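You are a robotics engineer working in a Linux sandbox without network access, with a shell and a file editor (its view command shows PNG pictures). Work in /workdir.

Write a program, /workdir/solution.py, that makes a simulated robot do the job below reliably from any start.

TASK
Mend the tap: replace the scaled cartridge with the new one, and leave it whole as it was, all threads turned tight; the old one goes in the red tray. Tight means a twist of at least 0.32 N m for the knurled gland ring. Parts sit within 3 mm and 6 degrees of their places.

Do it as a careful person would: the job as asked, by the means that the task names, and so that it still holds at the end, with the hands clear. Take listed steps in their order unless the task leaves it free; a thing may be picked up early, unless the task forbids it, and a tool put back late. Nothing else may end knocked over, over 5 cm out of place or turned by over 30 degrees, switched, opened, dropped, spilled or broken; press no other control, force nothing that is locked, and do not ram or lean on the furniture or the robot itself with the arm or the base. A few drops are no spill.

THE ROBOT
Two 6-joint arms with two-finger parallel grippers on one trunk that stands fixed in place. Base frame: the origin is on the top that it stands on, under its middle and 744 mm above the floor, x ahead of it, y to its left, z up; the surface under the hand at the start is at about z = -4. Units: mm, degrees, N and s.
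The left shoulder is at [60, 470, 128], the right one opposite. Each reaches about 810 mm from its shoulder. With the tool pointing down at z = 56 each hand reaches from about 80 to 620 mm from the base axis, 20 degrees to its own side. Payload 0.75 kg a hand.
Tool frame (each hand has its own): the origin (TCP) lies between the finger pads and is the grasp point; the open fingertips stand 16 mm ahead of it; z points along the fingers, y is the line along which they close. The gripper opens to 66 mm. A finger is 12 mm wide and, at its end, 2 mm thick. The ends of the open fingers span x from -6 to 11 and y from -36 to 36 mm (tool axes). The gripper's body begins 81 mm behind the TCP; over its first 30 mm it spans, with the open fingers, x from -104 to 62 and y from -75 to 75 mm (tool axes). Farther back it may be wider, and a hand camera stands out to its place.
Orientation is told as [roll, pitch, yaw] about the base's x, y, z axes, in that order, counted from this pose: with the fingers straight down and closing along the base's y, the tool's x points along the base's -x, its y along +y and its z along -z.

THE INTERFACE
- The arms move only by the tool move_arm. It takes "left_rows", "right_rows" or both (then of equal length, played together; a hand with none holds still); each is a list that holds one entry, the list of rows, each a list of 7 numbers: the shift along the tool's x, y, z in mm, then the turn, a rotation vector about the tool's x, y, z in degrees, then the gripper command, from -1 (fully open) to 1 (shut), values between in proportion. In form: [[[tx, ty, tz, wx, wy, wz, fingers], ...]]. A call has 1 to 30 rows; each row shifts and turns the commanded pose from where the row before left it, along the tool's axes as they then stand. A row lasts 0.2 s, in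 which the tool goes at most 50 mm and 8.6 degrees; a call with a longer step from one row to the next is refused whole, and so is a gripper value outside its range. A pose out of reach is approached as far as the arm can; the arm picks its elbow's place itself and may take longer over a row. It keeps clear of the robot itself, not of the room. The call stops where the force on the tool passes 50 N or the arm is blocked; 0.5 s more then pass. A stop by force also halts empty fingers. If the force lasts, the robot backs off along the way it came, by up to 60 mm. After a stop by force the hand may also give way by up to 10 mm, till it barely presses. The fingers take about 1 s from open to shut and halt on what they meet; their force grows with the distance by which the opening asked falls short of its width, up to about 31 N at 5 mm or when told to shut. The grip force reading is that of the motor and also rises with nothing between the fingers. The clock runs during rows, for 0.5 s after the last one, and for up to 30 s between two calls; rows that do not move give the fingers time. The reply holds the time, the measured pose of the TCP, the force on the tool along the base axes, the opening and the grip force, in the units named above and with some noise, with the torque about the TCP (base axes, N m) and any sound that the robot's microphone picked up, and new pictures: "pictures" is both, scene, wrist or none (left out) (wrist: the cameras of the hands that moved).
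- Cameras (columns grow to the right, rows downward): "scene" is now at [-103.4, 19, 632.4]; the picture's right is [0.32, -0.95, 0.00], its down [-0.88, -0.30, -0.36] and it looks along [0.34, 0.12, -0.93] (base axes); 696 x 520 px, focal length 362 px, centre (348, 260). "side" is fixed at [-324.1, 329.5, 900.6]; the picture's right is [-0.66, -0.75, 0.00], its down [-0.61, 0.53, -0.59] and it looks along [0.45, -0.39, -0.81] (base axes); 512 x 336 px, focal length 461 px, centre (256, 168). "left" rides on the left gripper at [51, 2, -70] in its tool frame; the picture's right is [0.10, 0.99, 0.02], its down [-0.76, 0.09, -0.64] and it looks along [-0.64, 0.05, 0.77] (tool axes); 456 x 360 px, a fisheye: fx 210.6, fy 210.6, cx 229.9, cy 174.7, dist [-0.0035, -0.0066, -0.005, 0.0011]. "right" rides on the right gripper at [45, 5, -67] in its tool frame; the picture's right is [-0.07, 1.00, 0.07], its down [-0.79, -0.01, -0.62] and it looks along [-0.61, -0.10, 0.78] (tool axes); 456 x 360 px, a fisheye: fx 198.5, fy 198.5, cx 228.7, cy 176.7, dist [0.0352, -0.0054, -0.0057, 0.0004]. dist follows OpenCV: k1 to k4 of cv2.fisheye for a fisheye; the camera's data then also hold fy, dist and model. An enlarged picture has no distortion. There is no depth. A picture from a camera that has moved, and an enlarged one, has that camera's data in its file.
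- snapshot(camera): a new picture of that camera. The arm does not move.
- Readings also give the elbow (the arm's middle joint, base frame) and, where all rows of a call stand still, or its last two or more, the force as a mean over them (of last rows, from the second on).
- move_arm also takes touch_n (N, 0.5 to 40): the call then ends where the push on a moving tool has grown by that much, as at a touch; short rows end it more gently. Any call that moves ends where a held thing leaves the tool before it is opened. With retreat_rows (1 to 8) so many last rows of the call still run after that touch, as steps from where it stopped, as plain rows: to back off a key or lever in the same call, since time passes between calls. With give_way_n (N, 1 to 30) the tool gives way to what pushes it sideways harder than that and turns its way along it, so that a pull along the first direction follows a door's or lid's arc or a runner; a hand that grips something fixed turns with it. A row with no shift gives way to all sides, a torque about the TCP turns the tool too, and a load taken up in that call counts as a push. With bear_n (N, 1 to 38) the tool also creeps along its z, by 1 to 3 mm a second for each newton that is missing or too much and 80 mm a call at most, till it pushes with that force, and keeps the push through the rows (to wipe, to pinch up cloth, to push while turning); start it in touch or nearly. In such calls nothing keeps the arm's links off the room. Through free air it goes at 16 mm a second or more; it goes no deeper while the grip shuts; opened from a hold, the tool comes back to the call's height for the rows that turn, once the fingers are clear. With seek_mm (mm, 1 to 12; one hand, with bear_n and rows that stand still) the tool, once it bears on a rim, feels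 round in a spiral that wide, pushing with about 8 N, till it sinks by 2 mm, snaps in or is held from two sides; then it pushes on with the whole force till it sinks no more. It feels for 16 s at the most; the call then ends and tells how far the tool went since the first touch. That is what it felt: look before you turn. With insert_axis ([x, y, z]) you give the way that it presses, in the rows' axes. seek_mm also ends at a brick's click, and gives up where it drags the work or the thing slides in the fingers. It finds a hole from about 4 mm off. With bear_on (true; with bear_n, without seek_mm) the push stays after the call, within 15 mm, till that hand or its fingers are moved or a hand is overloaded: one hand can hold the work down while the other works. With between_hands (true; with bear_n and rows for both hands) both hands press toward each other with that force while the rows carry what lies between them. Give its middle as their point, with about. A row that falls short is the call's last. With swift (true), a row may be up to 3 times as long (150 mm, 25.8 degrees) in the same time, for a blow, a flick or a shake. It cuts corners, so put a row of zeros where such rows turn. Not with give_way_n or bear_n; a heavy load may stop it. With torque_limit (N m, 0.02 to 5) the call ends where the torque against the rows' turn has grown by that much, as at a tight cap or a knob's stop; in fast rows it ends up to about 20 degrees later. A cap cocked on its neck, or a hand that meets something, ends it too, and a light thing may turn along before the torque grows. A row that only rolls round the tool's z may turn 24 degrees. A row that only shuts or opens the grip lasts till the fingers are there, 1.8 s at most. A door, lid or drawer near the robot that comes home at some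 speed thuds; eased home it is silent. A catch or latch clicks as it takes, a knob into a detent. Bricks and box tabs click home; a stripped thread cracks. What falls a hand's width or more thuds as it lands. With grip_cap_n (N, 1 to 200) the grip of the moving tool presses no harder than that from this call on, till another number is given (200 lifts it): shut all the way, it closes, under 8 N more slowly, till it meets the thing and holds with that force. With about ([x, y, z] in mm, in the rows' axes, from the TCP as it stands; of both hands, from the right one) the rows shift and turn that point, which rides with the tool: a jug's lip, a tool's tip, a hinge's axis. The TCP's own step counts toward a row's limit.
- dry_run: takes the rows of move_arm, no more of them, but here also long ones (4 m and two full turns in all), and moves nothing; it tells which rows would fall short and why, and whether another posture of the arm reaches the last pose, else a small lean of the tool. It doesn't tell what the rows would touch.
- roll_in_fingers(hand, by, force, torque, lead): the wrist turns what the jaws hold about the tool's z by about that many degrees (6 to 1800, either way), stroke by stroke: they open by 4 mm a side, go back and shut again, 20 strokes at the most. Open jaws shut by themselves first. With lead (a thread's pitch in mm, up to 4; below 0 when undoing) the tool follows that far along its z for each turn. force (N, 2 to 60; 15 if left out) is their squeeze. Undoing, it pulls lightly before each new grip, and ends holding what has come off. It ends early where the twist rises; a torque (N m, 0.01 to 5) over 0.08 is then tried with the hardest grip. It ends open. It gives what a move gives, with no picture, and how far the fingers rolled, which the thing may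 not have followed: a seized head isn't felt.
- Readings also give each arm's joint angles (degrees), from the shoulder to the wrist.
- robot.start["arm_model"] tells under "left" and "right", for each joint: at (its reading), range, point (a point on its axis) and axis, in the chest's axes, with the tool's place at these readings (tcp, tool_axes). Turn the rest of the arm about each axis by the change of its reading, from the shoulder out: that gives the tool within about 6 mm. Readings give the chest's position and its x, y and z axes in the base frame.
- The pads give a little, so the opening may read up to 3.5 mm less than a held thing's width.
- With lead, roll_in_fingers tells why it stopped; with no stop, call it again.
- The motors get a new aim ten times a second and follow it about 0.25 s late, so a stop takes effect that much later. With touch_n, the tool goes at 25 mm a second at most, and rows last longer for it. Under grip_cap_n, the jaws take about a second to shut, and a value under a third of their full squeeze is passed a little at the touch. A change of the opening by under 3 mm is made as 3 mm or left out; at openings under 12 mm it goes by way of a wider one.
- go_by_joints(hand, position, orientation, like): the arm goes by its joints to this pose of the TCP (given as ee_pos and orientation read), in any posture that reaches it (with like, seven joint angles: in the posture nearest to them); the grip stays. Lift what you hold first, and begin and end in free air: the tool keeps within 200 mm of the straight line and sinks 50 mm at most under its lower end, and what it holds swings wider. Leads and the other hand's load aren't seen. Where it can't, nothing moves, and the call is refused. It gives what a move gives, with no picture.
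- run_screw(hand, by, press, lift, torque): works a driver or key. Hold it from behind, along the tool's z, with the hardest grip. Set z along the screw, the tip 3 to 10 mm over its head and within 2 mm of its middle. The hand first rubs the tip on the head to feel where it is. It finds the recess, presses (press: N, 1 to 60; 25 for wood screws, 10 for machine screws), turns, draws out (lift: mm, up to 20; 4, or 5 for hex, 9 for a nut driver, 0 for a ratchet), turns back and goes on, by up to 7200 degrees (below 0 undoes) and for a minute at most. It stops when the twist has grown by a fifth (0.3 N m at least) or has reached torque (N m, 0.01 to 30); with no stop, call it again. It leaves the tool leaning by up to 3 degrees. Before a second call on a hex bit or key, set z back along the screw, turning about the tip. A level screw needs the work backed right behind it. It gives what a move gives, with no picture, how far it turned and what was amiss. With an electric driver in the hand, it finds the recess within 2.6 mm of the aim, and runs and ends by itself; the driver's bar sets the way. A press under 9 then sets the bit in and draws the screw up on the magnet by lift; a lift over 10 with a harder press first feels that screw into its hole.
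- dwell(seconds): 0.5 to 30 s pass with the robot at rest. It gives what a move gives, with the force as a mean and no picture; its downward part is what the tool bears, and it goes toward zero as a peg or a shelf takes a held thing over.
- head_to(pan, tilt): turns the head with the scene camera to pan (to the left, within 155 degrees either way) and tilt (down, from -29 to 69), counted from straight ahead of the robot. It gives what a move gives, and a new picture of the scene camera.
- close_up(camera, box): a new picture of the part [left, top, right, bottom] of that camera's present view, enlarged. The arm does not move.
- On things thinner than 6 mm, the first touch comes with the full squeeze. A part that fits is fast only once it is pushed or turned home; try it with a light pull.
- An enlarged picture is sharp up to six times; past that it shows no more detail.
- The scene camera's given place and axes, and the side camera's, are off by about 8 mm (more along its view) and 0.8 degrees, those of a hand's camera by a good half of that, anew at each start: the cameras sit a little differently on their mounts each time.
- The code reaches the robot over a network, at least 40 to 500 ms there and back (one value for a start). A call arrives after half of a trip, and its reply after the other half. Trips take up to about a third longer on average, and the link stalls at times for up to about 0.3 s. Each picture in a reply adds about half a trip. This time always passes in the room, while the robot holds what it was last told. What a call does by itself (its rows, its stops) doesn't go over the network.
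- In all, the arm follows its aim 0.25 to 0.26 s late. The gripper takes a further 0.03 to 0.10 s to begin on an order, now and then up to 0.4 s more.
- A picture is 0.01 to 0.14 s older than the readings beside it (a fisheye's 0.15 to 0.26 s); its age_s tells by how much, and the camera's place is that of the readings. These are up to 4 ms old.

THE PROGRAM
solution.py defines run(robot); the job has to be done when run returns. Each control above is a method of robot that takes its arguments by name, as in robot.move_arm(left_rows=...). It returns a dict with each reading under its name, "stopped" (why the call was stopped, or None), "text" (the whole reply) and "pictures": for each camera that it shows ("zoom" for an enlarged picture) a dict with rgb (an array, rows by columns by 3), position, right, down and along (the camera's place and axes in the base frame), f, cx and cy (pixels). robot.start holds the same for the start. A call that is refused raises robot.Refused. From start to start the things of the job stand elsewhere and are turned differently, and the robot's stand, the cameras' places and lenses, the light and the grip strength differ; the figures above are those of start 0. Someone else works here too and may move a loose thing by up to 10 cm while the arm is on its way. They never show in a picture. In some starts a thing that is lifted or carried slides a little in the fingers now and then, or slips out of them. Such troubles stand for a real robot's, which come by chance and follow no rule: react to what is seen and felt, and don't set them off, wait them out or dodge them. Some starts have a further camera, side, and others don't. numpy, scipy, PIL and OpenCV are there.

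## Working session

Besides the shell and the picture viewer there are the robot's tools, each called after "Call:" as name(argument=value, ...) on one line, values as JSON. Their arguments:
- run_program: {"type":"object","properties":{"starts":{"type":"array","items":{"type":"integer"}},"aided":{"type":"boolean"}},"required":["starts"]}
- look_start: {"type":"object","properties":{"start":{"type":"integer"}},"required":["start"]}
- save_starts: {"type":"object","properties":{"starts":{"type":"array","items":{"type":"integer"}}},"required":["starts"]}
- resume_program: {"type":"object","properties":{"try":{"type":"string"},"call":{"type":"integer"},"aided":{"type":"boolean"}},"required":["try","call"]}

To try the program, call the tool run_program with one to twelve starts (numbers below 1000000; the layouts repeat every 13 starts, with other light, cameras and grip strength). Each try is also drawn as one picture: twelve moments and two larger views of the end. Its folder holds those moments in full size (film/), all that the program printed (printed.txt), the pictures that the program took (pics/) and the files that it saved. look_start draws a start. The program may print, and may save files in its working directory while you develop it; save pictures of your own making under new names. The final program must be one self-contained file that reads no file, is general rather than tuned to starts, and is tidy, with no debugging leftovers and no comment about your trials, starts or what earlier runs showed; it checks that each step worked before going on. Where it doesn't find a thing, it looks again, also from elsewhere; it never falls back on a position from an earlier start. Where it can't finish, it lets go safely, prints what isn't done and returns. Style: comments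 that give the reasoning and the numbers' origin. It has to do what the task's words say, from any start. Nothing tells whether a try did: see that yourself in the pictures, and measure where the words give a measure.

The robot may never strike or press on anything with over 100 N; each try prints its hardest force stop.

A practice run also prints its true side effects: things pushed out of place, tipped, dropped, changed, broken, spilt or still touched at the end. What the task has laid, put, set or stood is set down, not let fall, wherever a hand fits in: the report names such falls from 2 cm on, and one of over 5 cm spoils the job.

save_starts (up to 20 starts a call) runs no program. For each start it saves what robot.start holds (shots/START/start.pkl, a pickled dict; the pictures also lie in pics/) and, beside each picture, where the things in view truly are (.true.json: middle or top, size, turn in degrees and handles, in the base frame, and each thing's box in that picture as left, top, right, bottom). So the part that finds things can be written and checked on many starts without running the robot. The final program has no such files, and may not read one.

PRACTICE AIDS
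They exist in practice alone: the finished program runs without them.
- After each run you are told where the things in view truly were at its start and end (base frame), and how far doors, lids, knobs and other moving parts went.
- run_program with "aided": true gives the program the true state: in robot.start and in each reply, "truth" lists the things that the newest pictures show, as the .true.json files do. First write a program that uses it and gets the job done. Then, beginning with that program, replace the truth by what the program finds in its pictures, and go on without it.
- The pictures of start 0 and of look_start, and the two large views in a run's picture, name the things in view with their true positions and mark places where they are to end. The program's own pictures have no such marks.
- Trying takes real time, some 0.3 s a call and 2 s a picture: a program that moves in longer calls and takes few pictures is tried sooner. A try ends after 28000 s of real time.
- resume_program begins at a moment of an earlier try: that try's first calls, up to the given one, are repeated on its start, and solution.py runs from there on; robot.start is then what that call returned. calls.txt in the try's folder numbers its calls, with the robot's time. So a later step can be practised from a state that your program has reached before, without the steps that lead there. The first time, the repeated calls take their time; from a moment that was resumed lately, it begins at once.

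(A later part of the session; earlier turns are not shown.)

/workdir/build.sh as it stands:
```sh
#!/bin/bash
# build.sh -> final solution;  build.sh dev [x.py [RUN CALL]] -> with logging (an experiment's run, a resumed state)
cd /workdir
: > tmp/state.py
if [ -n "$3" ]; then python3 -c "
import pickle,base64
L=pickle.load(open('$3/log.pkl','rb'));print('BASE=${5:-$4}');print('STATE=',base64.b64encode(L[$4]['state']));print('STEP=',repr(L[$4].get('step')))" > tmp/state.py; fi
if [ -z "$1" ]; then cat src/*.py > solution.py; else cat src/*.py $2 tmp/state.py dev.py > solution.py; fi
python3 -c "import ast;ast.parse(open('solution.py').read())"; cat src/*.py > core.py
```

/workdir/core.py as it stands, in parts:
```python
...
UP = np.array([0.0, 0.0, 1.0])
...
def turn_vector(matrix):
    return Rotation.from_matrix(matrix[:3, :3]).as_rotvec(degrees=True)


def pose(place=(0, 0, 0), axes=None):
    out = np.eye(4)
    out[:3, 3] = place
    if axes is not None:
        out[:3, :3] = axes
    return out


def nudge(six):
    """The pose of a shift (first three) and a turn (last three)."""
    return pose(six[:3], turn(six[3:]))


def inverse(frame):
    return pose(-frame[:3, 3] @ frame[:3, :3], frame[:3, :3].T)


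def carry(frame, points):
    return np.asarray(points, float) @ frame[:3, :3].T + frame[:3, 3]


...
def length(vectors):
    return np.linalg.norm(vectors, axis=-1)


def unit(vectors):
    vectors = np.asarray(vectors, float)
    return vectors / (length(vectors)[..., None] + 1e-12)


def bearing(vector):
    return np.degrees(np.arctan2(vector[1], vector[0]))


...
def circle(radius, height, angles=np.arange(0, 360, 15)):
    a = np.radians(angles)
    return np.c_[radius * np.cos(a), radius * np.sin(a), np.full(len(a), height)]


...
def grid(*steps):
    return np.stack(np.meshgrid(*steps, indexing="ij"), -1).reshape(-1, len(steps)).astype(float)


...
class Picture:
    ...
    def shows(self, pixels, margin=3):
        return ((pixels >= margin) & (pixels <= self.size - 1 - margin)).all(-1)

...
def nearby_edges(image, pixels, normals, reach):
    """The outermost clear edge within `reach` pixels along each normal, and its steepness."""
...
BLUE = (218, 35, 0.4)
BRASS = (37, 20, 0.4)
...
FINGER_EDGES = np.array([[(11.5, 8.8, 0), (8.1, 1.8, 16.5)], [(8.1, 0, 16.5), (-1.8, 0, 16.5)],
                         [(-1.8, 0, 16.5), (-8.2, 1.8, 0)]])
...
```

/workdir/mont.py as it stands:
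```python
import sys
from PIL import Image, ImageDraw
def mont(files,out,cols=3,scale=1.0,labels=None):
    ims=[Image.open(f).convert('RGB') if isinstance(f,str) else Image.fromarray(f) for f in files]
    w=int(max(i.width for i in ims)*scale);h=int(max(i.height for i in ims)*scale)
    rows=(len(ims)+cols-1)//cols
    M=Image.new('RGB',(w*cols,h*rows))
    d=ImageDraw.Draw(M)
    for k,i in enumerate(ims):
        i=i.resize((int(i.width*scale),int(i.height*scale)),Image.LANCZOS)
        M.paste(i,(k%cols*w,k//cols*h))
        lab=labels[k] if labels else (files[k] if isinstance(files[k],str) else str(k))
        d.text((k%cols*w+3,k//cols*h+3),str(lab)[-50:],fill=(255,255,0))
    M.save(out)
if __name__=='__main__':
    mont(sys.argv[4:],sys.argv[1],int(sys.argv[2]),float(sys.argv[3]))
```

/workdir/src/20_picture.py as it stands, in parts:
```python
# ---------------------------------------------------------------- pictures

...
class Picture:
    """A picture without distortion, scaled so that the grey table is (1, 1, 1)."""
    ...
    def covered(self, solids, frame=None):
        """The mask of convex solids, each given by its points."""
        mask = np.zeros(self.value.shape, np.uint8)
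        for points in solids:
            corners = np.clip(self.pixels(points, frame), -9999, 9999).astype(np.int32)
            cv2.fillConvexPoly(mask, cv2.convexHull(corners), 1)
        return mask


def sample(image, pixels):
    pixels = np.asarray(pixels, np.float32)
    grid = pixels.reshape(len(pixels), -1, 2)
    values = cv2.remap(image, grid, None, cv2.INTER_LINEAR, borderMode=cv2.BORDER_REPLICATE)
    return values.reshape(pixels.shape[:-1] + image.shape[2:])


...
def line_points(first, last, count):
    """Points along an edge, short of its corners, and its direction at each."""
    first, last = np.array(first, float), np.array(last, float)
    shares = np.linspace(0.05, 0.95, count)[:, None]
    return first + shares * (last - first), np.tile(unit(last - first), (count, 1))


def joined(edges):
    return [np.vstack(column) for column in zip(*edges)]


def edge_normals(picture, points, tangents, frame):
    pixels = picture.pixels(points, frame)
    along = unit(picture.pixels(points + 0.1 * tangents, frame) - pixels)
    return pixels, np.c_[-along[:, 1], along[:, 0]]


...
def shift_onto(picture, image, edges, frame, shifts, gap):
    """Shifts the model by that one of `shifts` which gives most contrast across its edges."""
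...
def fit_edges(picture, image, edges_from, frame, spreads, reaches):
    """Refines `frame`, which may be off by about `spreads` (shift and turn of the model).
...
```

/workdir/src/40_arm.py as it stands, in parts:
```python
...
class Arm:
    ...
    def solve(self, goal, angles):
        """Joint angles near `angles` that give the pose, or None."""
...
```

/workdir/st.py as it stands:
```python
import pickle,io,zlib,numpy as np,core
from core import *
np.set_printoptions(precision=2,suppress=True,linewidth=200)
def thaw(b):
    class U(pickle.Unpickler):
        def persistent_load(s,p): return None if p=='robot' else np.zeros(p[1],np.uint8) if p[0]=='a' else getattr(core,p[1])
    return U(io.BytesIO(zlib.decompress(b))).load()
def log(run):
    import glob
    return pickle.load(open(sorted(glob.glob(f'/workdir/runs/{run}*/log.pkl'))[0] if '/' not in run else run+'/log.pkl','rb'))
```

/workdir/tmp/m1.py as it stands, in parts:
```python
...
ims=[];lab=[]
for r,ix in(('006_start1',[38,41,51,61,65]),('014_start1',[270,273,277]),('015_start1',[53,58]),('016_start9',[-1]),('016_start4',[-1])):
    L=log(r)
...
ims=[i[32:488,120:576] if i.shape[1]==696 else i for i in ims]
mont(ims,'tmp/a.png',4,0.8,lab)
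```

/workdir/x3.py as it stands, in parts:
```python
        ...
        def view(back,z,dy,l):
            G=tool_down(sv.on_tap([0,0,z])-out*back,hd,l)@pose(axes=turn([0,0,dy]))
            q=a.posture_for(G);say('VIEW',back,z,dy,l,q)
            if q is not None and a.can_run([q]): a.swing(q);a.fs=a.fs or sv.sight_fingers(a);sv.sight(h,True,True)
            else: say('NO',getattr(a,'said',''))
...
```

```bash
cd /workdir && cat > src/35_parts.py <<'E'
# ---------------------------------------------------------------- the loose parts

class Part:
    """A turned part. Its frame has the origin under its middle and z along its axis.

    `profile` gives radius and height from foot to top, `marks` the clear
    circles on its upper side, `seat` the height of its foot in the tap, and
    `hold` the radius and height at which the fingertips take it.
    """

    def __init__(self, name, colour, scale, profile, marks, seat, hold):
        self.name, self.colour = name, colour
        self.profile, self.marks = np.array(profile) * scale, np.array(marks) * scale
        self.radius, self.height = self.profile.max(0)
        self.seat, self.width, self.hold = seat * scale, 2 * hold[0] * scale, hold[1] * scale
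        self.frame = None  # where it was last seen or left

    def solids(self):
        return [np.vstack([circle(*rim, np.arange(0, 360, 6)) for rim in rims])
                for rims in zip(self.profile, self.profile[1:])]

    def edges(self, picture, frame, hidden):
        """Its outline and its marks, but for what the mask `hidden` covers."""
        eye, angles = frame[:3, 3], np.arange(0, 360, 6)

        def rim(radius, height):
            return circle(radius, height, angles), circle(np.sign(eye[2] - height), 0, angles + 90)

        edges = [rim(*size) for size in self.profile]
        for (radius, low), (upper, high) in zip(self.profile, self.profile[1:]):
            if radius == upper < length(eye[:2]) and high - low > 5:
                side = np.degrees(np.arccos(radius / length(eye[:2])))
                left, right = circle(radius, 0, bearing(eye) + np.array([-side, side]))
                edges += [line_points(right + UP * low, right + UP * high, 10),
                          line_points(left + UP * high, left + UP * low, 10)]
        points, tangents = joined(edges)
        pixels, normals = edge_normals(picture, points, tangents, frame)
        outer = sample(picture.covered(self.solids(), frame), pixels + 1.5 * normals) == 0
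        points, tangents = joined([(points[outer], tangents[outer])]
                                  + [rim(*size) for size in self.marks if unit(eye - UP * size[1])[2] > 0.5])
        free = sample(hidden, picture.pixels(points, frame)) == 0
        return points[free], tangents[free]


def parts_at(scale):
    """The knob, the ring and the old and the new cartridge, as measured in close-ups."""
    cartridge = dict(profile=[(11.3, 0), (12, 2), (12, 29.5), (15.5, 29.5), (15.5, 32), (9, 32), (9, 46.2),
                              (3.8, 46.2), (3.8, 62), (2.8, 63)], marks=[(2.8, 63)], seat=68.5, hold=(9, 35.5))
    return (Part("the knob", BLUE, scale, profile=[(19.3, 0), (19.3, 15), (20, 15), (20, 19.8), (16, 23.8), (8.3, 25)],
                 marks=[(8.5, 24.3)], seat=116.5, hold=(19.4, 3)),
            Part("the gland ring", None, scale, profile=[(22.8, 0), (22.8, 14.7), (21.5, 16.2)],
                 marks=[(9.7, 16.2)], seat=89, hold=(22.8, 2)),
            Part("the old cartridge", None, scale, **cartridge),
            Part("the new cartridge", BRASS, scale, **cartridge))


def finger_solids(width):
    """Both fingers in the tool's frame, out to where they leave the camera's view."""
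    back, _, inner = FINGER_EDGES
    left = np.array([back[1], inner[0], 4 * back[0] - 3 * back[1], 4 * inner[1] - 3 * inner[0],
                     (4 * back[0] - 3 * back[1]) * [1, 0, 1]]) + [0, width / 2, 0]
    return [left, left * [1, -1, 1]]


E
sed -i 's/corners = np.clip(self.pixels(points, frame), -9999, 9999).astype(np.int32)/corners = np.clip(self.pixels(points, frame), -9999, 9999).round().astype(np.int32)/' src/20_picture.py
./build.sh; cat > tune.py <<'E'
from st import *
from mont import mont
def tr(L,i,name):
    for e in L[:i+1][::-1]:
        for t in e['r'].get('truth') or []:
            if name in t['name']: return t
V={'knob':[('006_start1',[38,41,51,61,65,66]),('009_start1',[236])],
   'ring':[('009_start1',[210,212,215,217,220,221,223,235,236])],
   'scaled':[('009_start1',[224,227,229,234,238,240,252]),('014_start1',[270,273])],
   'new':[('014_start1',[277]),('015_start1',[53,58])]+[(f'016_start{k}/',[-1]) for k in(0,2,3,4,5,6,7,9,11)]}
def views(name):
    for r,ix in V[name]:
        L=log('runs/'+r)
        for i in ix:
            i%=len(L);e=L[i]
            if 'frame' not in e: print('no',i);continue
            t=tr(L,i,name if name!='scaled' else 'old')or tr(L,i,'scaled');pic=Picture(e['r']['pictures']['zoom'],e['frame'])
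            P=pose([*t['centre'][:2],t['foot_top_z'][0]])
            cam=e['k']['camera']
            hid=np.zeros(pic.value.shape,np.uint8)
            if cam!='scene':
                hid=cv2.dilate(pic.covered([carry(e['tools'][cam],s) for s in finger_solids(e['widths'][cam])]),np.ones((13,13),np.uint8))
            yield f'{r[:3]} {i}',pic,P,hid,e,t
def draw(pic,px,hid=None):
    im=np.clip(pic.rgb*130,0,255).astype(np.uint8)
    for x,y in px: cv2.circle(im,(int(x*8),int(y*8)),7,(0,255,0),-1,cv2.LINE_AA,3)
    if hid is not None: im[cv2.morphologyEx(hid,cv2.MORPH_GRADIENT,np.ones((2,2)))>0]=(255,0,0)
    return im[32:488,120:576] if im.shape[1]==696 else im
if __name__=='__main__':
    import sys
    ims=[];lab=[]
    for name in sys.argv[1:]:
      for l,pic,P,hid,e,t in views(name):
        part=parts_at(e['scale'])[list(V).index(name)]
        F=inverse(P)@pic.frame
        F=shift_onto(pic,pic.rgb,part.edges(pic,F,hid),F,grid(*[np.arange(-4,4.1,.5)]*2,[0]),3)
        F,inf,sh=fit_edges(pic,pic.rgb,lambda f:part.edges(pic,f,hid),F,[3,3,1,1,1,.01],(6,4,3))
        Q=pic.frame@inverse(F)
        print(l,e['k']['camera'],round(e['scale'],3),round(sh,2),Q[:3,3]-P[:3,3],turn_vector(Q),t['tilt'],'z',(Q[2,3]-e['tap'][2,3])/e['scale'])
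        ims.append(draw(pic,pic.pixels(part.edges(pic,F,hid)[0],F),hid));lab.append(l)
    mont(ims,'tmp/a.png',4,.8,lab)
E
rm -f tmp/a.png; python3 tune.py knob ring
```

```text
006 38 right 0.999 0.18 [ 0.54 -2.67  1.23] [ 0.36 -2.55 -0.  ] 0 z 111.62497349549834
006 41 right 0.999 0.22 [-0.22 -4.63  2.39] [-0.76 -0.78  0.  ] 0 z 113.78393105181392
006 51 right 0.999 0.19 [-1.1  -2.04  3.71] [-0.17 -0.17 -0.  ] 0 z 148.14588139195195
006 61 right 0.999 0.18 [5.24 3.2  0.28] [1.03 0.24 0.  ] 0 z -5.440936202758667
006 65 right 0.999 0.94 [ 5.06 -2.07  6.41] [ 0.33  0.18 -0.01] 0 z -0.29643121748556517
006 66 scene 0.999 0.16 [-1.22  3.35  0.28] [0.36 0.07 0.  ] 0 z -6.438353831778735
009 236 scene 0.999 0.87 [ 5.48 -4.09  1.55] [0.23 0.56 0.  ] 0 z -4.859874107514783
009 210 right 0.999 0.45 [ 3.43 -2.66  2.28] [-1.09 -0.47 -0.  ] 1 z 107.99928716749592
009 212 right 0.999 0.38 [ 3.63 -3.02  2.78] [-0.31 -0.61  0.  ] 1 z 142.53057753215717
009 215 right 0.999 0.49 [3.92 0.75 2.05] [-1.13  0.58  0.  ] 0 z 9.656440771118207
009 217 right 0.999 0.52 [4.11 0.33 2.07] [-0.88  0.39  0.  ] 0 z -2.333516440908497
009 220 right 0.999 0.5 [ 5.32 -1.32  2.  ] [1.57 0.76 0.02] 0 z -4.4033052990693005
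009 221 right 0.999 0.37 [ 4.48  0.14 -0.49] [ 0.02 -1.04 -0.  ] 0 z -6.900666597810574
009 223 right 0.999 0.63 [ 5.53 -1.77  2.15] [1.34 0.73 0.01] 0 z -4.256165157955063
009 235 scene 0.999 0.45 [ 5.31 -4.23  1.29] [ 0.61  1.35 -0.01] 0 z -5.113853861493687
009 236 scene 0.999 0.77 [ 6.4  -5.09  0.83] [-0.51 -0.44 -0.  ] 0 z -5.574194175148126
```

View /workdir/tmp/a.png

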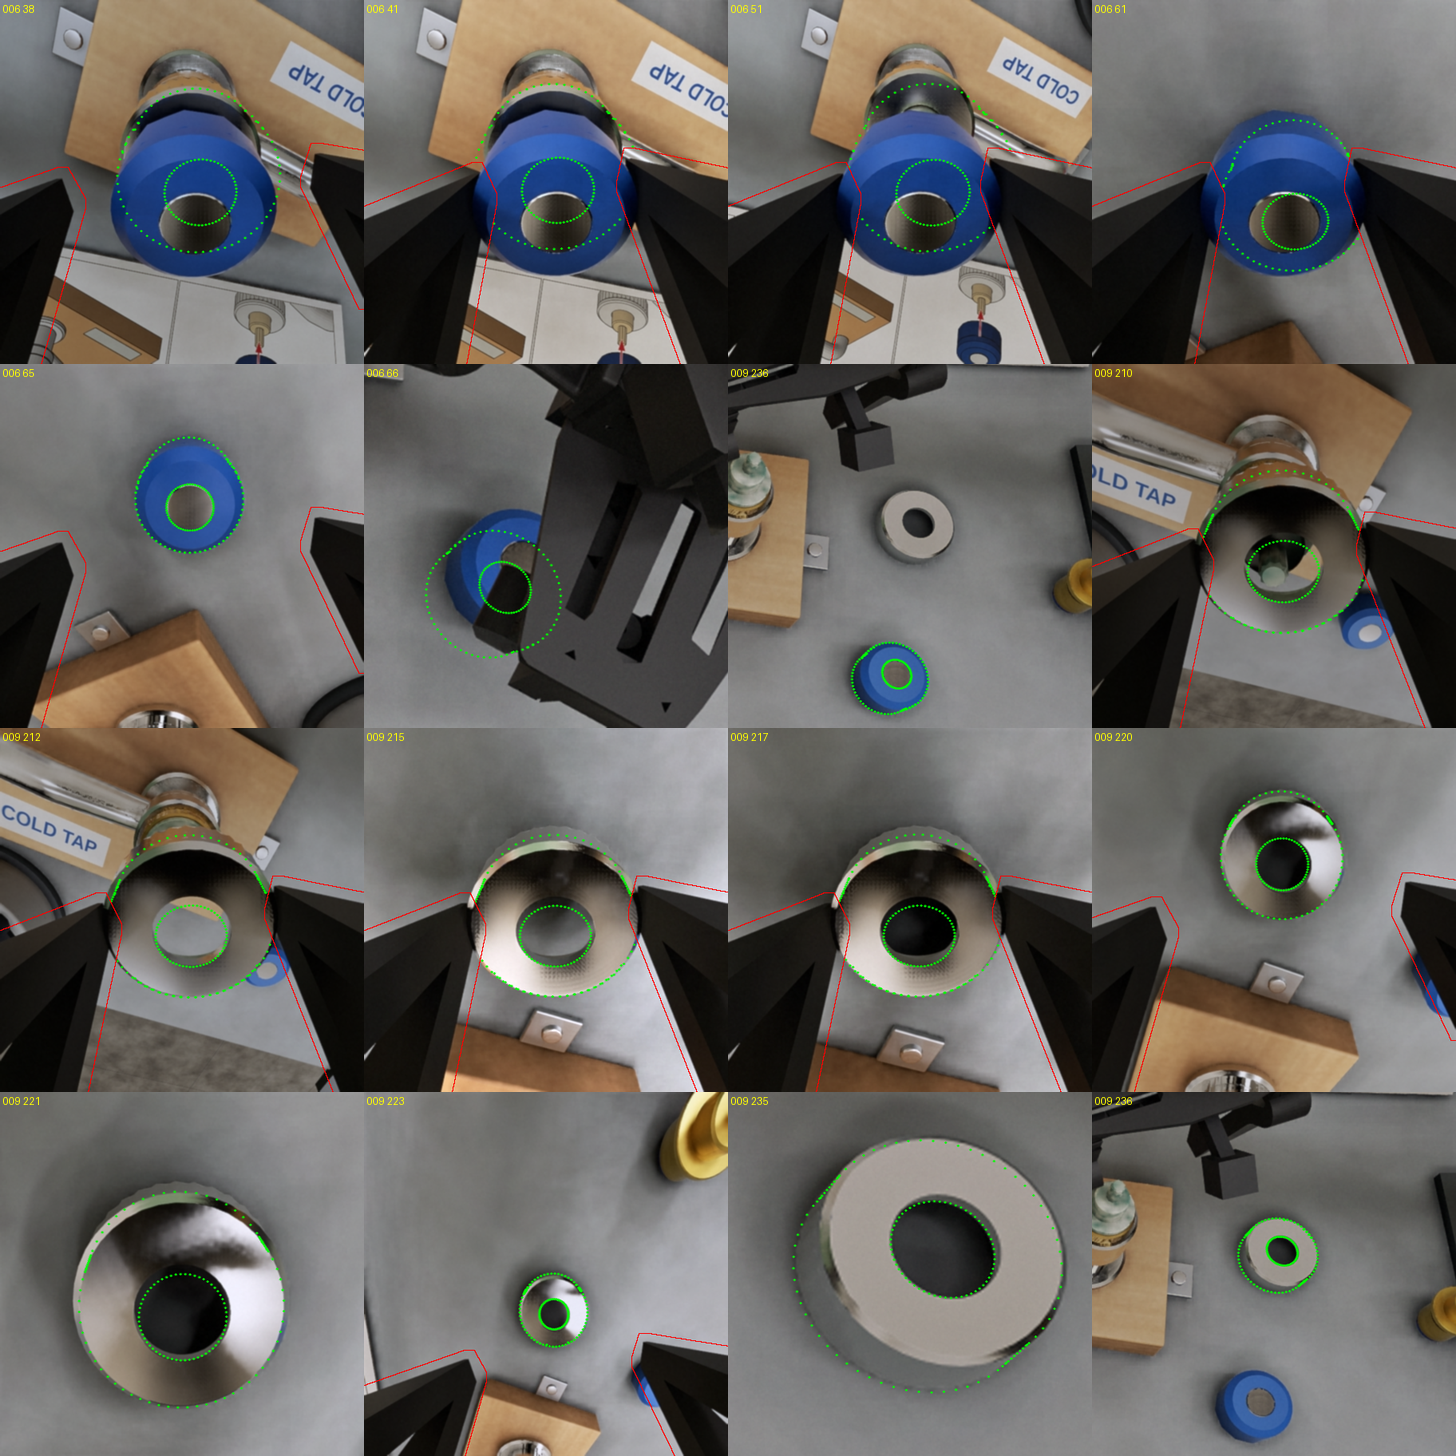

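```bash
cd /workdir && python3 - <<'E'
s=open('tune.py').read()
s=s.replace("""            cam=e['k']['camera']
""","""            cam=e['k']['camera']
            P[:3,3]+=e['tap'][:3,3]-truetap(int(r.split('start')[1].strip('/')))
""").replace("def views","""def truetap(n):
    import json
    T=json.load(open(f'shots/{n}/pics/000_scene.true.json'))
    T=T['things'] if isinstance(T,dict) else T
    z=[t for t in T if 'foot_top_z' in t and ('tray' in t['name'] or 'new' in t['name'])][0]['foot_top_z'][0]
    xy={0:(111,-55),1:(107,-121),2:(137,-90),3:(119,-40),4:(114,-108),5:(121,-21),6:(116,-125),7:(130,-104),8:(119,-126),9:(93,119),10:(139,-104),11:(139,-121),12:(128,-122)}[n%13]
    return np.array([*xy,z])
def views""").replace(",66]","]")
open('tune.py','w').write(s)
E
cat > tune2.py <<'E'
from tune import *
import sys
name=sys.argv[1]
def make(p,scale):
    if name=='knob': pr=[(p[0],0),(p[0],15),(20,15),(20,p[1]),(p[2],p[3]),(8.3,25)];mk=[(p[4],p[5])]
    if name=='ring': pr=[(22.8,0),(22.8,p[0]),(p[1],p[2])];mk=[(p[3],p[2])]
    if name in('new','scaled'): pr=[(p[0],0),(p[1],2),(p[1],p[2]),(15.5,p[2]),(15.5,p[3]),(p[4],p[3]),(p[4],p[5]),(p[6],p[5]),(p[6],p[7]),(p[8],63)];mk=[(p[8],63)]
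    return Part('',None,scale,pr,mk,0,(1,1))
p=np.array({'knob':[19.3,19.8,16,23.8,8.5,24.3],'ring':[14.7,21.5,16.2,10]}.get(name,[11.3,12,29.5,32,9,46.2,3.8,62,2.8]))
D=[]
for l,pic,P,hid,e,t in (list(views('new'))+list(views('scaled')) if name=='new' else views(name)):
    part=make(p,e['scale']);F=inverse(P)@pic.frame
    F=shift_onto(pic,pic.rgb,part.edges(pic,F,hid),F,grid(*[np.arange(-6,6.1,.5)]*2,[-2,-1,0,1,2]),3)
    D.append([l,pic,P,hid,e,t,F])
p0=p.copy()
for it in range(5):
    A=np.eye(len(p))*3;b=(p0-p)*3
    for d in D:
        l,pic,P,hid,e,t,F=d;part=make(p,e['scale'])
        sp=np.array([3,3,2,2,2,.01])
        F,inf,sh=fit_edges(pic,pic.rgb,lambda f:part.edges(pic,f,hid),F,sp,(6,4,3) if it==0 else (4,));d[6]=F
        Q=pic.frame@inverse(F)
        if it==4: print(l,e['k']['camera'],round(e['scale'],3),round(sh,2),Q[:3,3]-P[:3,3],turn_vector(Q),t['tilt'],'z %.1f'%((Q[2,3]-e['tap'][2,3])/e['scale']))
        if sh<.4: continue
        pts,tg=part.edges(pic,F,hid);px,nm=edge_normals(pic,pts,tg,F);fo,st=nearby_edges(pic.rgb,px,nm,4)
        r=((fo-px)*nm).sum(1);w=(st>.025)/(1+r**2)
        rz=np.c_[length(pts[:,:2]),pts[:,2]];allr=np.vstack([part.profile,part.marks])
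        k=length(rz[:,None]-allr).argmin(1);onrim=length(rz-allr[k])<1e-6
        k=np.where(onrim,k,abs(rz[:,:1]-allr[:,0]).argmin(1))
        J=[]
        for j in range(len(p)):
            q=make(p+.01*np.eye(len(p))[j],e['scale']);dd=(np.vstack([q.profile,q.marks])-allr)[k]
            J.append(((pic.pixels(pts+np.c_[unit(pts[:,:2])*dd[:,:1],dd[:,1]*onrim],F)-px)*nm).sum(1)/.01)
        J=np.array(J).T;K=np.array([((pic.pixels(pts,nudge(.01*a)@F)-px)*nm).sum(1)/.01 for a in np.eye(6)]).T
        M=np.diag(w)-(K*w[:,None])@np.linalg.inv(K.T*w@K+np.diag(1/sp**2))@(K.T*w)
        A+=J.T@M@J;b+=J.T@M@r
    p=p+np.linalg.solve(A,b);print(p)
mont([draw(d[1],d[1].pixels(make(p,d[4]['scale']).edges(d[1],d[6],d[3])[0],d[6])) for d in D],'tmp/a.png',5,.6,[d[0] for d in D])
E
python3 tune2.py knob; python3 tune2.py ring; rm tmp/a.png; python3 tune2.py new
```

```text
[19.52 19.52 16.09 23.87  8.4  24.08]
[19.67 19.19 15.92 23.74  8.36 23.82]
[19.8  18.94 15.8  23.61  8.35 23.6 ]
[19.87 18.82 15.75 23.54  8.35 23.45]
006 38 right 0.999 0.77 [-0.22 -0.09  0.93] [ 0.01 -1.12  0.  ] 0 z 118.0
006 41 right 0.999 0.76 [ 0.02 -0.55  1.61] [-0.05 -1.1   0.  ] 0 z 119.7
006 51 right 0.999 0.83 [ 0.04 -0.71  1.47] [-0.39 -0.89  0.  ] 0 z 152.6
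006 61 right 0.999 0.83 [0.09 0.5  1.68] [ 0.82 -0.83  0.  ] 0 z 2.7
006 65 right 0.999 0.91 [-0.06  1.13  0.86] [ 1.7  -0.76 -0.  ] 0 z 0.9
009 236 scene 0.999 0.85 [-0.96  1.67  4.  ] [ 0.4  -0.95  0.  ] 0 z 4.0
[19.94 18.76 15.71 23.51  8.36 23.39]
[14.79 21.27 16.72 10.14]
[14.86 21.14 17.03 10.16]
[14.95 21.06 17.27 10.17]
[15.01 21.01 17.43 10.17]
009 210 right 0.999 0.78 [ 0.59  0.73 -1.82] [-1.92  1.16 -0.  ] 1 z 110.3
009 212 right 0.999 0.78 [ 0.78  0.14 -1.57] [-1.88  1.3   0.  ] 1 z 144.6
009 215 right 0.999 0.84 [-0.9   1.02 -2.07] [ 1.34  1.49 -0.  ] 0 z 11.9
009 217 right 0.999 0.91 [-0.64  0.62 -2.05] [ 1.5  0.8 -0. ] 0 z -0.1
009 220 right 0.999 0.75 [ 0.17  1.02 -3.5 ] [ 1.97 -1.39 -0.02] 0 z -3.5
009 221 right 0.999 0.73 [-0.13  0.73 -2.72] [ 1.63 -0.43 -0.01] 0 z -2.7
009 223 right 0.999 0.82 [ 1.19  2.83 -4.8 ] [ 7.36 -4.2  -0.12] 0 z -4.8
009 235 scene 0.999 0.72 [-2.4   1.27  2.5 ] [-0.13  0.54 -0.  ] 0 z 2.5
009 236 scene 0.999 0.81 [-0.13 -0.94 -3.02] [-0.07 -0.42 -0.  ] 0 z -3.0
[15.07 20.99 17.53 10.18]
[11.36 12.03 29.57 31.89  9.1  46.47  3.73 61.94  2.93]
[11.43 12.07 29.69 31.78  9.1  46.86  3.67 61.94  2.99]
[11.45 12.08 29.9  31.76  9.1  47.14  3.63 61.97  3.02]
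[11.48 12.1  30.09 31.73  9.16 47.17  3.59 62.01  3.03]
014 277 right 0.999 0.79 [-1.48 -0.52 -9.14] [-0.16 -0.3   0.  ] 0 z -9.2
015 53 right 0.997 0.7 [  0.08   1.7  -10.64] [-0.03 -0.1   0.  ] 0 z -10.7
015 58 right 0.997 0.74 [ 0.85 -1.86 -5.75] [0.58 0.25 0.  ] 0 z -5.8
016 42 scene 1.03 0.61 [ 1.92 -2.5  -8.26] [ 0.17  0.07 -0.  ] 0 z -8.0
016 42 scene 0.995 0.61 [-1.5   0.48 -1.03] [0.5 0.6 0. ] 0 z -1.0
016 42 scene 0.996 0.47 [ 1.62  1.3  -1.56] [ 0.6   0.24 -0.  ] 0 z -1.6
016 42 scene 1.022 0.69 [  4.15  -5.4  -10.09] [ 0.9   0.36 -0.  ] 0 z -9.9
016 42 scene 0.999 0.65 [ 3.14 -3.81 -8.31] [-0.13 -0.07  0.  ] 0 z -8.3
016 42 scene 0.989 0.73 [  6.94  -8.95 -15.37] [-0.   -0.12 -0.  ] 0 z -15.5
016 42 scene 1.024 0.64 [-0.01 -0.84 -5.69] [0.52 0.28 0.  ] 0 z -5.6
016 39 scene 0.977 0.44 [ 0.38 -0.2  -9.39] [ 0.24  1.2  -0.  ] 0 z -9.6
016 43 scene 1.028 0.72 [ 3.45 -3.2  -6.44] [-0.5  -0.67 -0.  ] 0 z -6.3
009 224 scene 0.999 0.35 [-4.45  2.02 10.28] [-0.74 -0.72  0.  ] 0 z 79.4
009 227 right 0.999 0.51 [-0.49 -3.01  6.33] [ 6.04 -0.52  0.02] 0 z 75.4
009 229 right 0.999 0.31 [-3.03 -1.07  8.24] [ 2.67  1.64 -0.  ] 0 z 77.3
009 234 right 0.999 0.48 [-1.15  0.94  0.96] [ 1.55 -0.21 -0.01] 0 z 70.0
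009 238 right 0.999 0.63 [-4.09 -2.01  5.38] [ 0.08 -1.32 -0.  ] 0 z 74.5
009 240 right 0.999 0.57 [-5.75  0.17 10.8 ] [ 2.83 -3.48 -0.03] 1 z 79.9
009 252 right 0.999 0.4 [-1.49 -0.11 15.  ] [-0.03 -7.28  0.06] 4 z 121.1
014 270 right 0.999 0.61 [ 1.64 -1.94  6.52] [ 4.29 -2.21  0.02] 3 z 5.5
014 273 right 0.999 0.7 [-0.57  3.42 -3.79] [5.23 0.17 0.  ] 0 z -3.8
[11.51 12.11 30.25 31.71  9.25 47.09  3.56 62.06  3.05]
```

View /workdir/tmp/a.png

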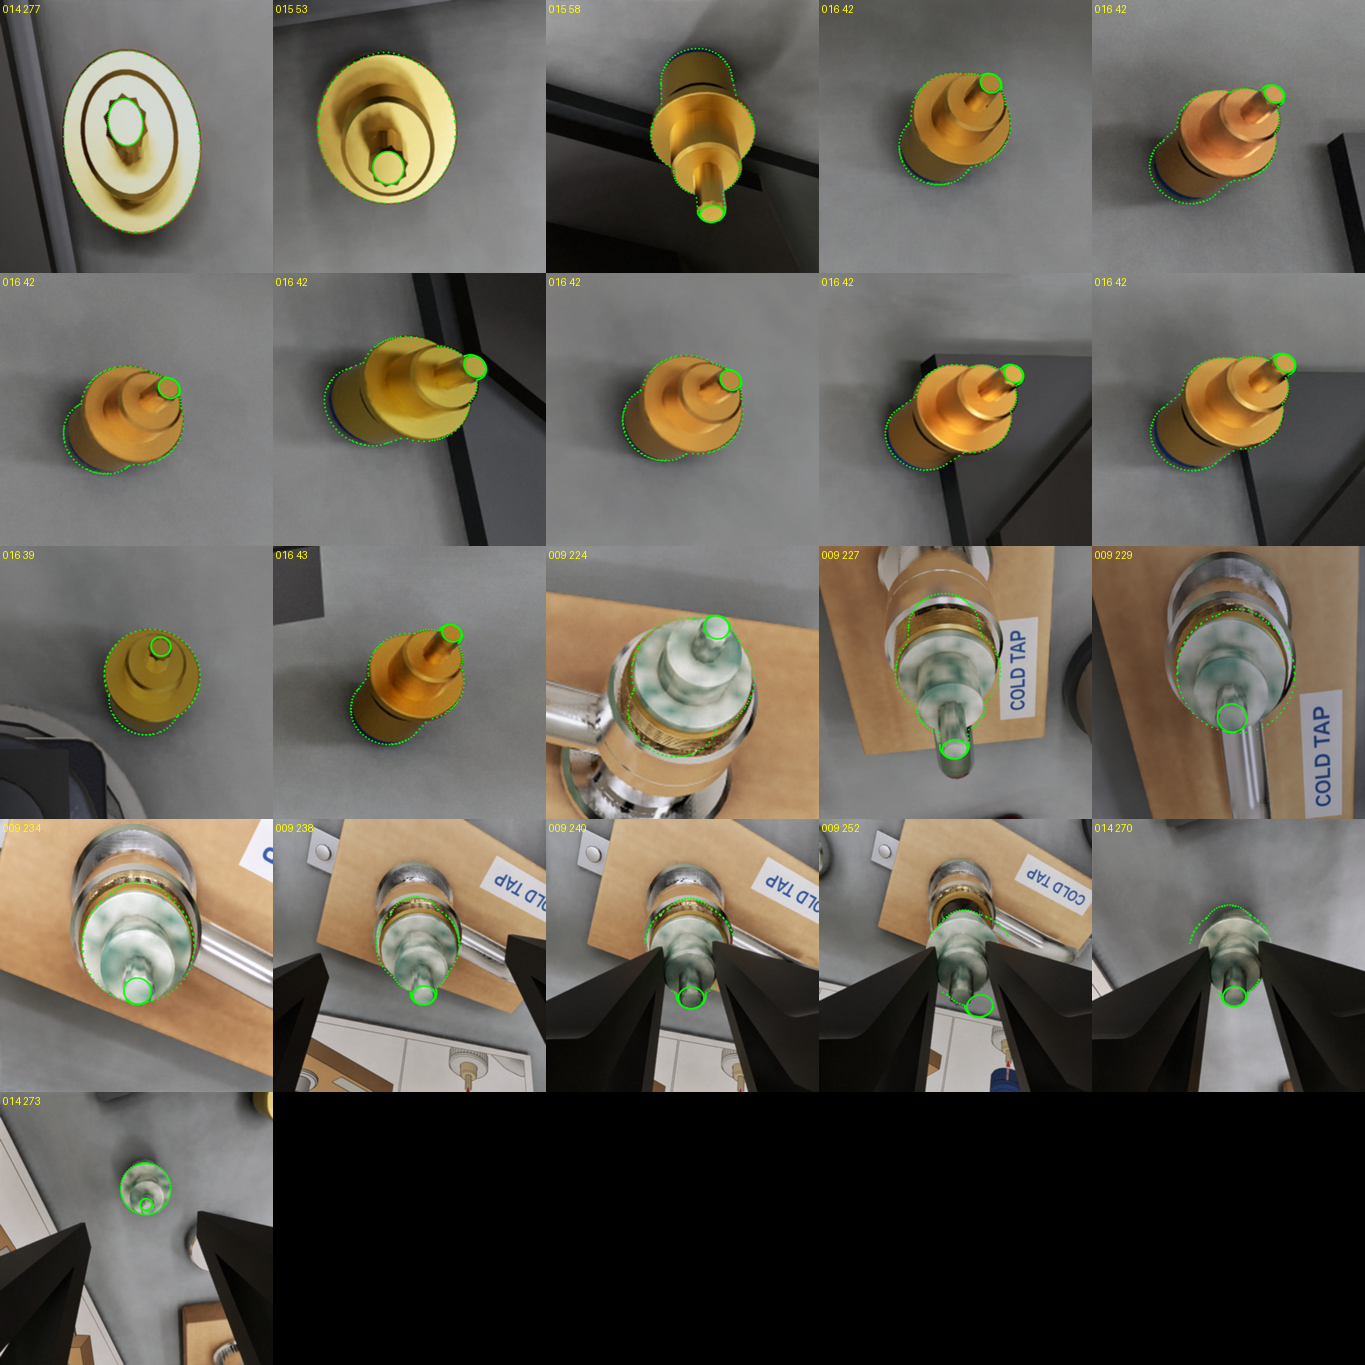

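```bash
cd /workdir && python3 - <<'E'
s=open('src/35_parts.py').read()
a=s.index("        points, tangents = joined(edges)\n");b=s.index("def parts_at")
s=s[:a]+'''        solids = self.solids()

        def outside(edge, mask, gap):
            pixels, normals = edge_normals(picture, *edge, frame)
            free = sample(mask, pixels + gap * normals) == 0
            return edge[0][free], edge[1][free]

        edges = [outside(joined(edges), picture.covered(solids, frame), 1.5)]
        for radius, height in self.marks:
            if unit(eye - UP * height)[2] > 0.5:
                above = [solid for solid in solids if solid[:, 2].mean() > height + 2]
                edges.append(outside(rim(radius, height), picture.covered(above, frame), 0))
        return outside(joined(edges), hidden, 0)


'''+s[b:]
open('src/35_parts.py','w').write(s)
s=open('tune2.py').read()
s=s.replace("(15.5,p[2]),(15.5,p[3]),(p[4],p[3]),(p[4],p[5]),(p[6],p[5]),(p[6],p[7]),(p[8],63)];mk=[(p[8],63)]","(p[9],p[2]),(p[9],p[3]),(p[4],p[3]),(p[4],p[5]),(p[6],p[5]),(p[6],p[7]),(p[8],p[10])];mk=[(p[8],p[10]),(p[4],p[5])]")
s=s.replace("62,2.8]","62,2.8,15,63]").replace("(list(views('new'))+list(views('scaled')) if name=='new' else views(name))","views(name)")
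s=s.replace("[-2,-1,0,1,2]","[0]").replace("sp=np.array([3,3,2,2,2,.01])","sp=np.array([3,3,.01,.05,.05,.01])")
s=s.replace("(20,15),(20,p[1])","(p[6],15),(p[6],p[1])").replace("8.5,24.3]","8.5,24.3,20]").replace("(22.8,0),(22.8,p[0])","(p[4],p[5]),(p[4],p[0])").replace("16.2,10]","16.2,10,22.8,0]")
open('tune2.py','w').write(s)
E
./build.sh;python3 tune2.py knob|tail -7; cp tmp/a.png tmp/k.png; python3 tune2.py ring|tail -10; cp tmp/a.png tmp/r.png;  python3 tune2.py new|tail -13; python3 -c "
from PIL import Image
ims=[Image.open(f'tmp/{n}.png').crop((0,0,1365,273)) for n in 'kra']
M=Image.new('RGB',(1365,819))
for k,i in enumerate(ims):M.paste(i,(0,273*k))
M.save('tmp/b.png')"
```

```text
006 38 right 0.999 0.67 [-0.19 -0.   -0.  ] [-0.02 -0.01  0.  ] 0 z 117.1
006 41 right 0.999 0.74 [ 0.4  -0.28  0.01] [-0.02 -0.01  0.  ] 0 z 118.1
006 51 right 0.999 0.76 [ 0.41 -0.37  0.  ] [-0.03  0.02  0.  ] 0 z 151.1
006 61 right 0.999 0.8 [0.26 0.95 0.01] [ 0.04 -0.03  0.  ] 0 z 1.0
006 65 right 0.999 0.9 [-0.23  0.73 -0.  ] [ 0.03 -0.01 -0.  ] 0 z -0.0
009 236 scene 0.999 0.85 [-0.6   0.28 -0.  ] [ 0.02  0.   -0.  ] 0 z -0.0
[19.92 19.6  16.15 23.88  8.54 23.61 20.09]
009 210 right 0.999 0.77 [0.96 1.23 0.  ] [-0.06  0.03  0.  ] 1 z 112.1
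009 212 right 0.999 0.74 [1.06 0.61 0.01] [-0.08  0.07  0.  ] 1 z 146.2
009 215 right 0.999 0.81 [-0.5   0.51 -0.01] [ 0.01  0.06 -0.  ] 0 z 14.0
009 217 right 0.999 0.83 [-0.4   0.06 -0.01] [ 0.01  0.02 -0.  ] 0 z 2.0
009 220 right 0.999 0.62 [-0.1   0.   -0.01] [-0.    0.02  0.  ] 0 z -0.0
009 221 right 0.999 0.68 [-0.21  0.09 -0.01] [ 0.07  0.04 -0.  ] 0 z -0.0
009 223 right 0.999 0.75 [ 0.24  0.11 -0.  ] [0. 0. 0.] 0 z -0.0
009 235 scene 0.999 0.64 [-0.77 -0.41  0.  ] [ 0.02  0.06 -0.  ] 0 z 0.0
009 236 scene 0.999 0.82 [-0.69 -0.37 -0.  ] [ 0.02  0.01 -0.  ] 0 z -0.0
[13.81 21.45 15.58 10.22 22.7  -1.64]
014 277 right 0.999 0.34 [-0.72 -0.34 -0.01] [-0.1  -0.04  0.  ] 0 z -0.0
015 53 right 0.997 0.49 [-0.23 -0.38 -0.  ] [ 0.19 -0.12 -0.  ] 0 z -0.0
015 58 right 0.997 0.66 [-1.3   2.2  -0.01] [-0.05 -0.11 -0.  ] 0 z -0.0
016 42 scene 1.03 0.68 [-0.72 -0.17  0.  ] [-0.1  -0.03  0.  ] 0 z 0.0
016 42 scene 0.995 0.67 [-1.03  0.11  0.  ] [ 0.04  0.05 -0.  ] 0 z 0.0
016 42 scene 0.996 0.66 [1.72 1.15 0.  ] [ 0.08  0.02 -0.  ] 0 z 0.0
016 42 scene 1.022 0.71 [ 2.62 -0.79  0.  ] [ 0.16  0.02 -0.  ] 0 z 0.0
016 42 scene 0.999 0.64 [ 1.2  -0.51  0.  ] [-0.04  0.02 -0.  ] 0 z 0.0
016 42 scene 0.989 0.72 [ 0.97 -0.03  0.  ] [ 0.09 -0.17  0.  ] 0 z 0.0
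016 42 scene 1.024 0.72 [-1.78  1.76  0.  ] [ 0.14 -0.08  0.  ] 0 z 0.0
016 39 scene 0.977 0.47 [-1.26  0.49  0.  ] [-0.06 -0.07 -0.  ] 0 z 0.0
016 43 scene 1.028 0.76 [-0.05 -0.    0.  ] [-0.   -0.06 -0.  ] 0 z 0.0
[11.82 11.88 28.31 31.65  9.51 45.9   3.65 61.    2.94 15.08 62.25]
```

View /workdir/tmp/b.png

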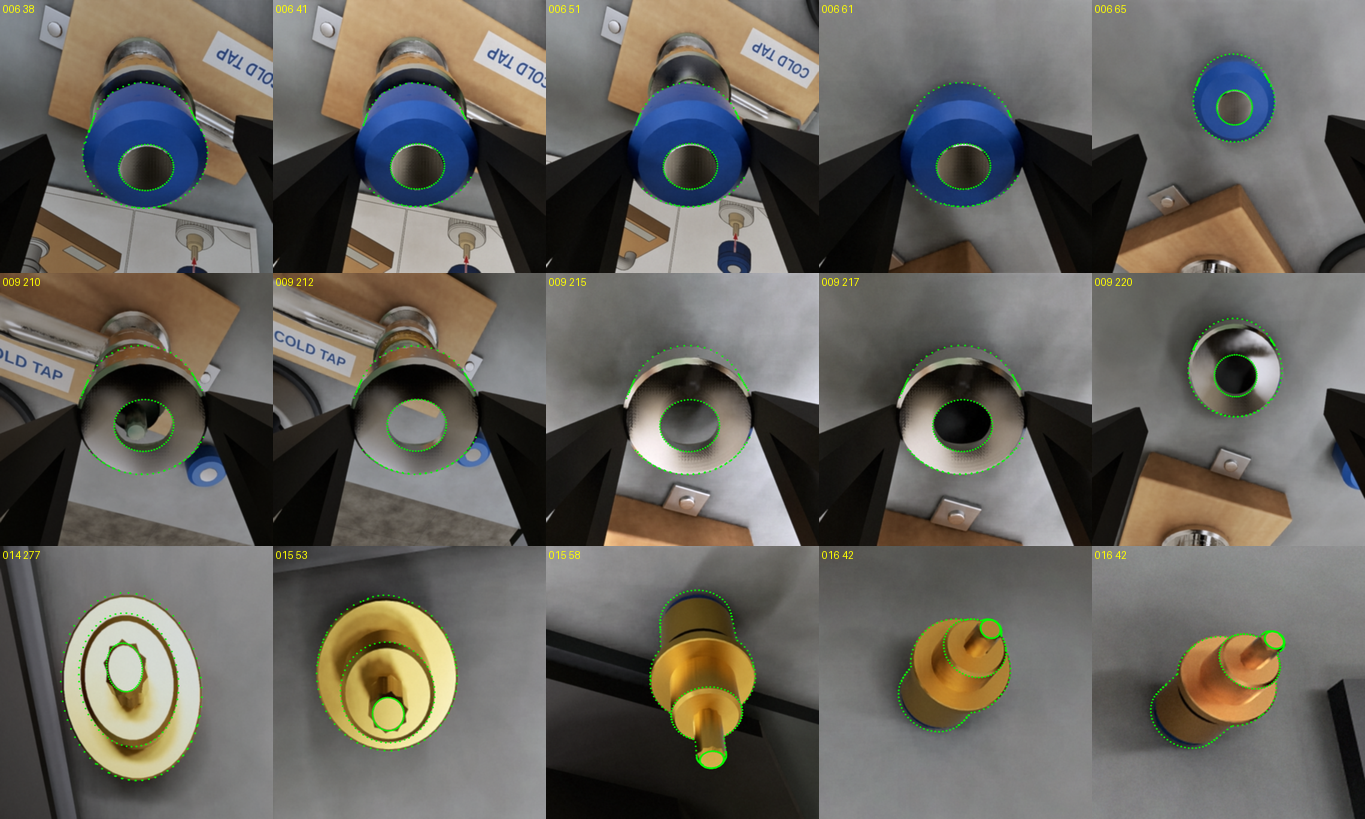

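```bash
cd /workdir && cat > tmp/map.py <<'E'
import sys;sys.path.insert(0,'/workdir')
from st import *
from mont import mont
ims=[]
for k in (0,2,4,5,7,9,11,12):
    L=log(f'runs/016_start{k}');e=L[7];pic=Picture(e['r']['pictures']['zoom'],e['frame'])
    xs,ys=np.arange(-120,320,2.),np.arange(-400,400,2.)
    cells=grid(xs,ys,[e['tap'][2,3]]).reshape(len(xs),-1,3);px=pic.pixels(cells)
    top=sample(pic.rgb,px)
    steep=ndimage.gaussian_gradient_magnitude(np.log(top.mean(2)+.05),1)
    bare=(steep<.03)&(sample(pic.saturation,px)<.2)&(sample(pic.value,px)>.55)&pic.shows(px)
    room=2*ndimage.distance_transform_edt(np.pad(bare,1))[1:-1,1:-1]
    im=np.clip(top*130,0,255);im[~bare]*=[1,.5,.5];im[room>55]*=[.6,1,.6]
    ims.append(im.astype(np.uint8)[::-1,::-1].copy())
mont(ims,'tmp/a.png',3,1.1)
E
rm tmp/a.png; python3 tmp/map.py
```

```text
(no output)
```

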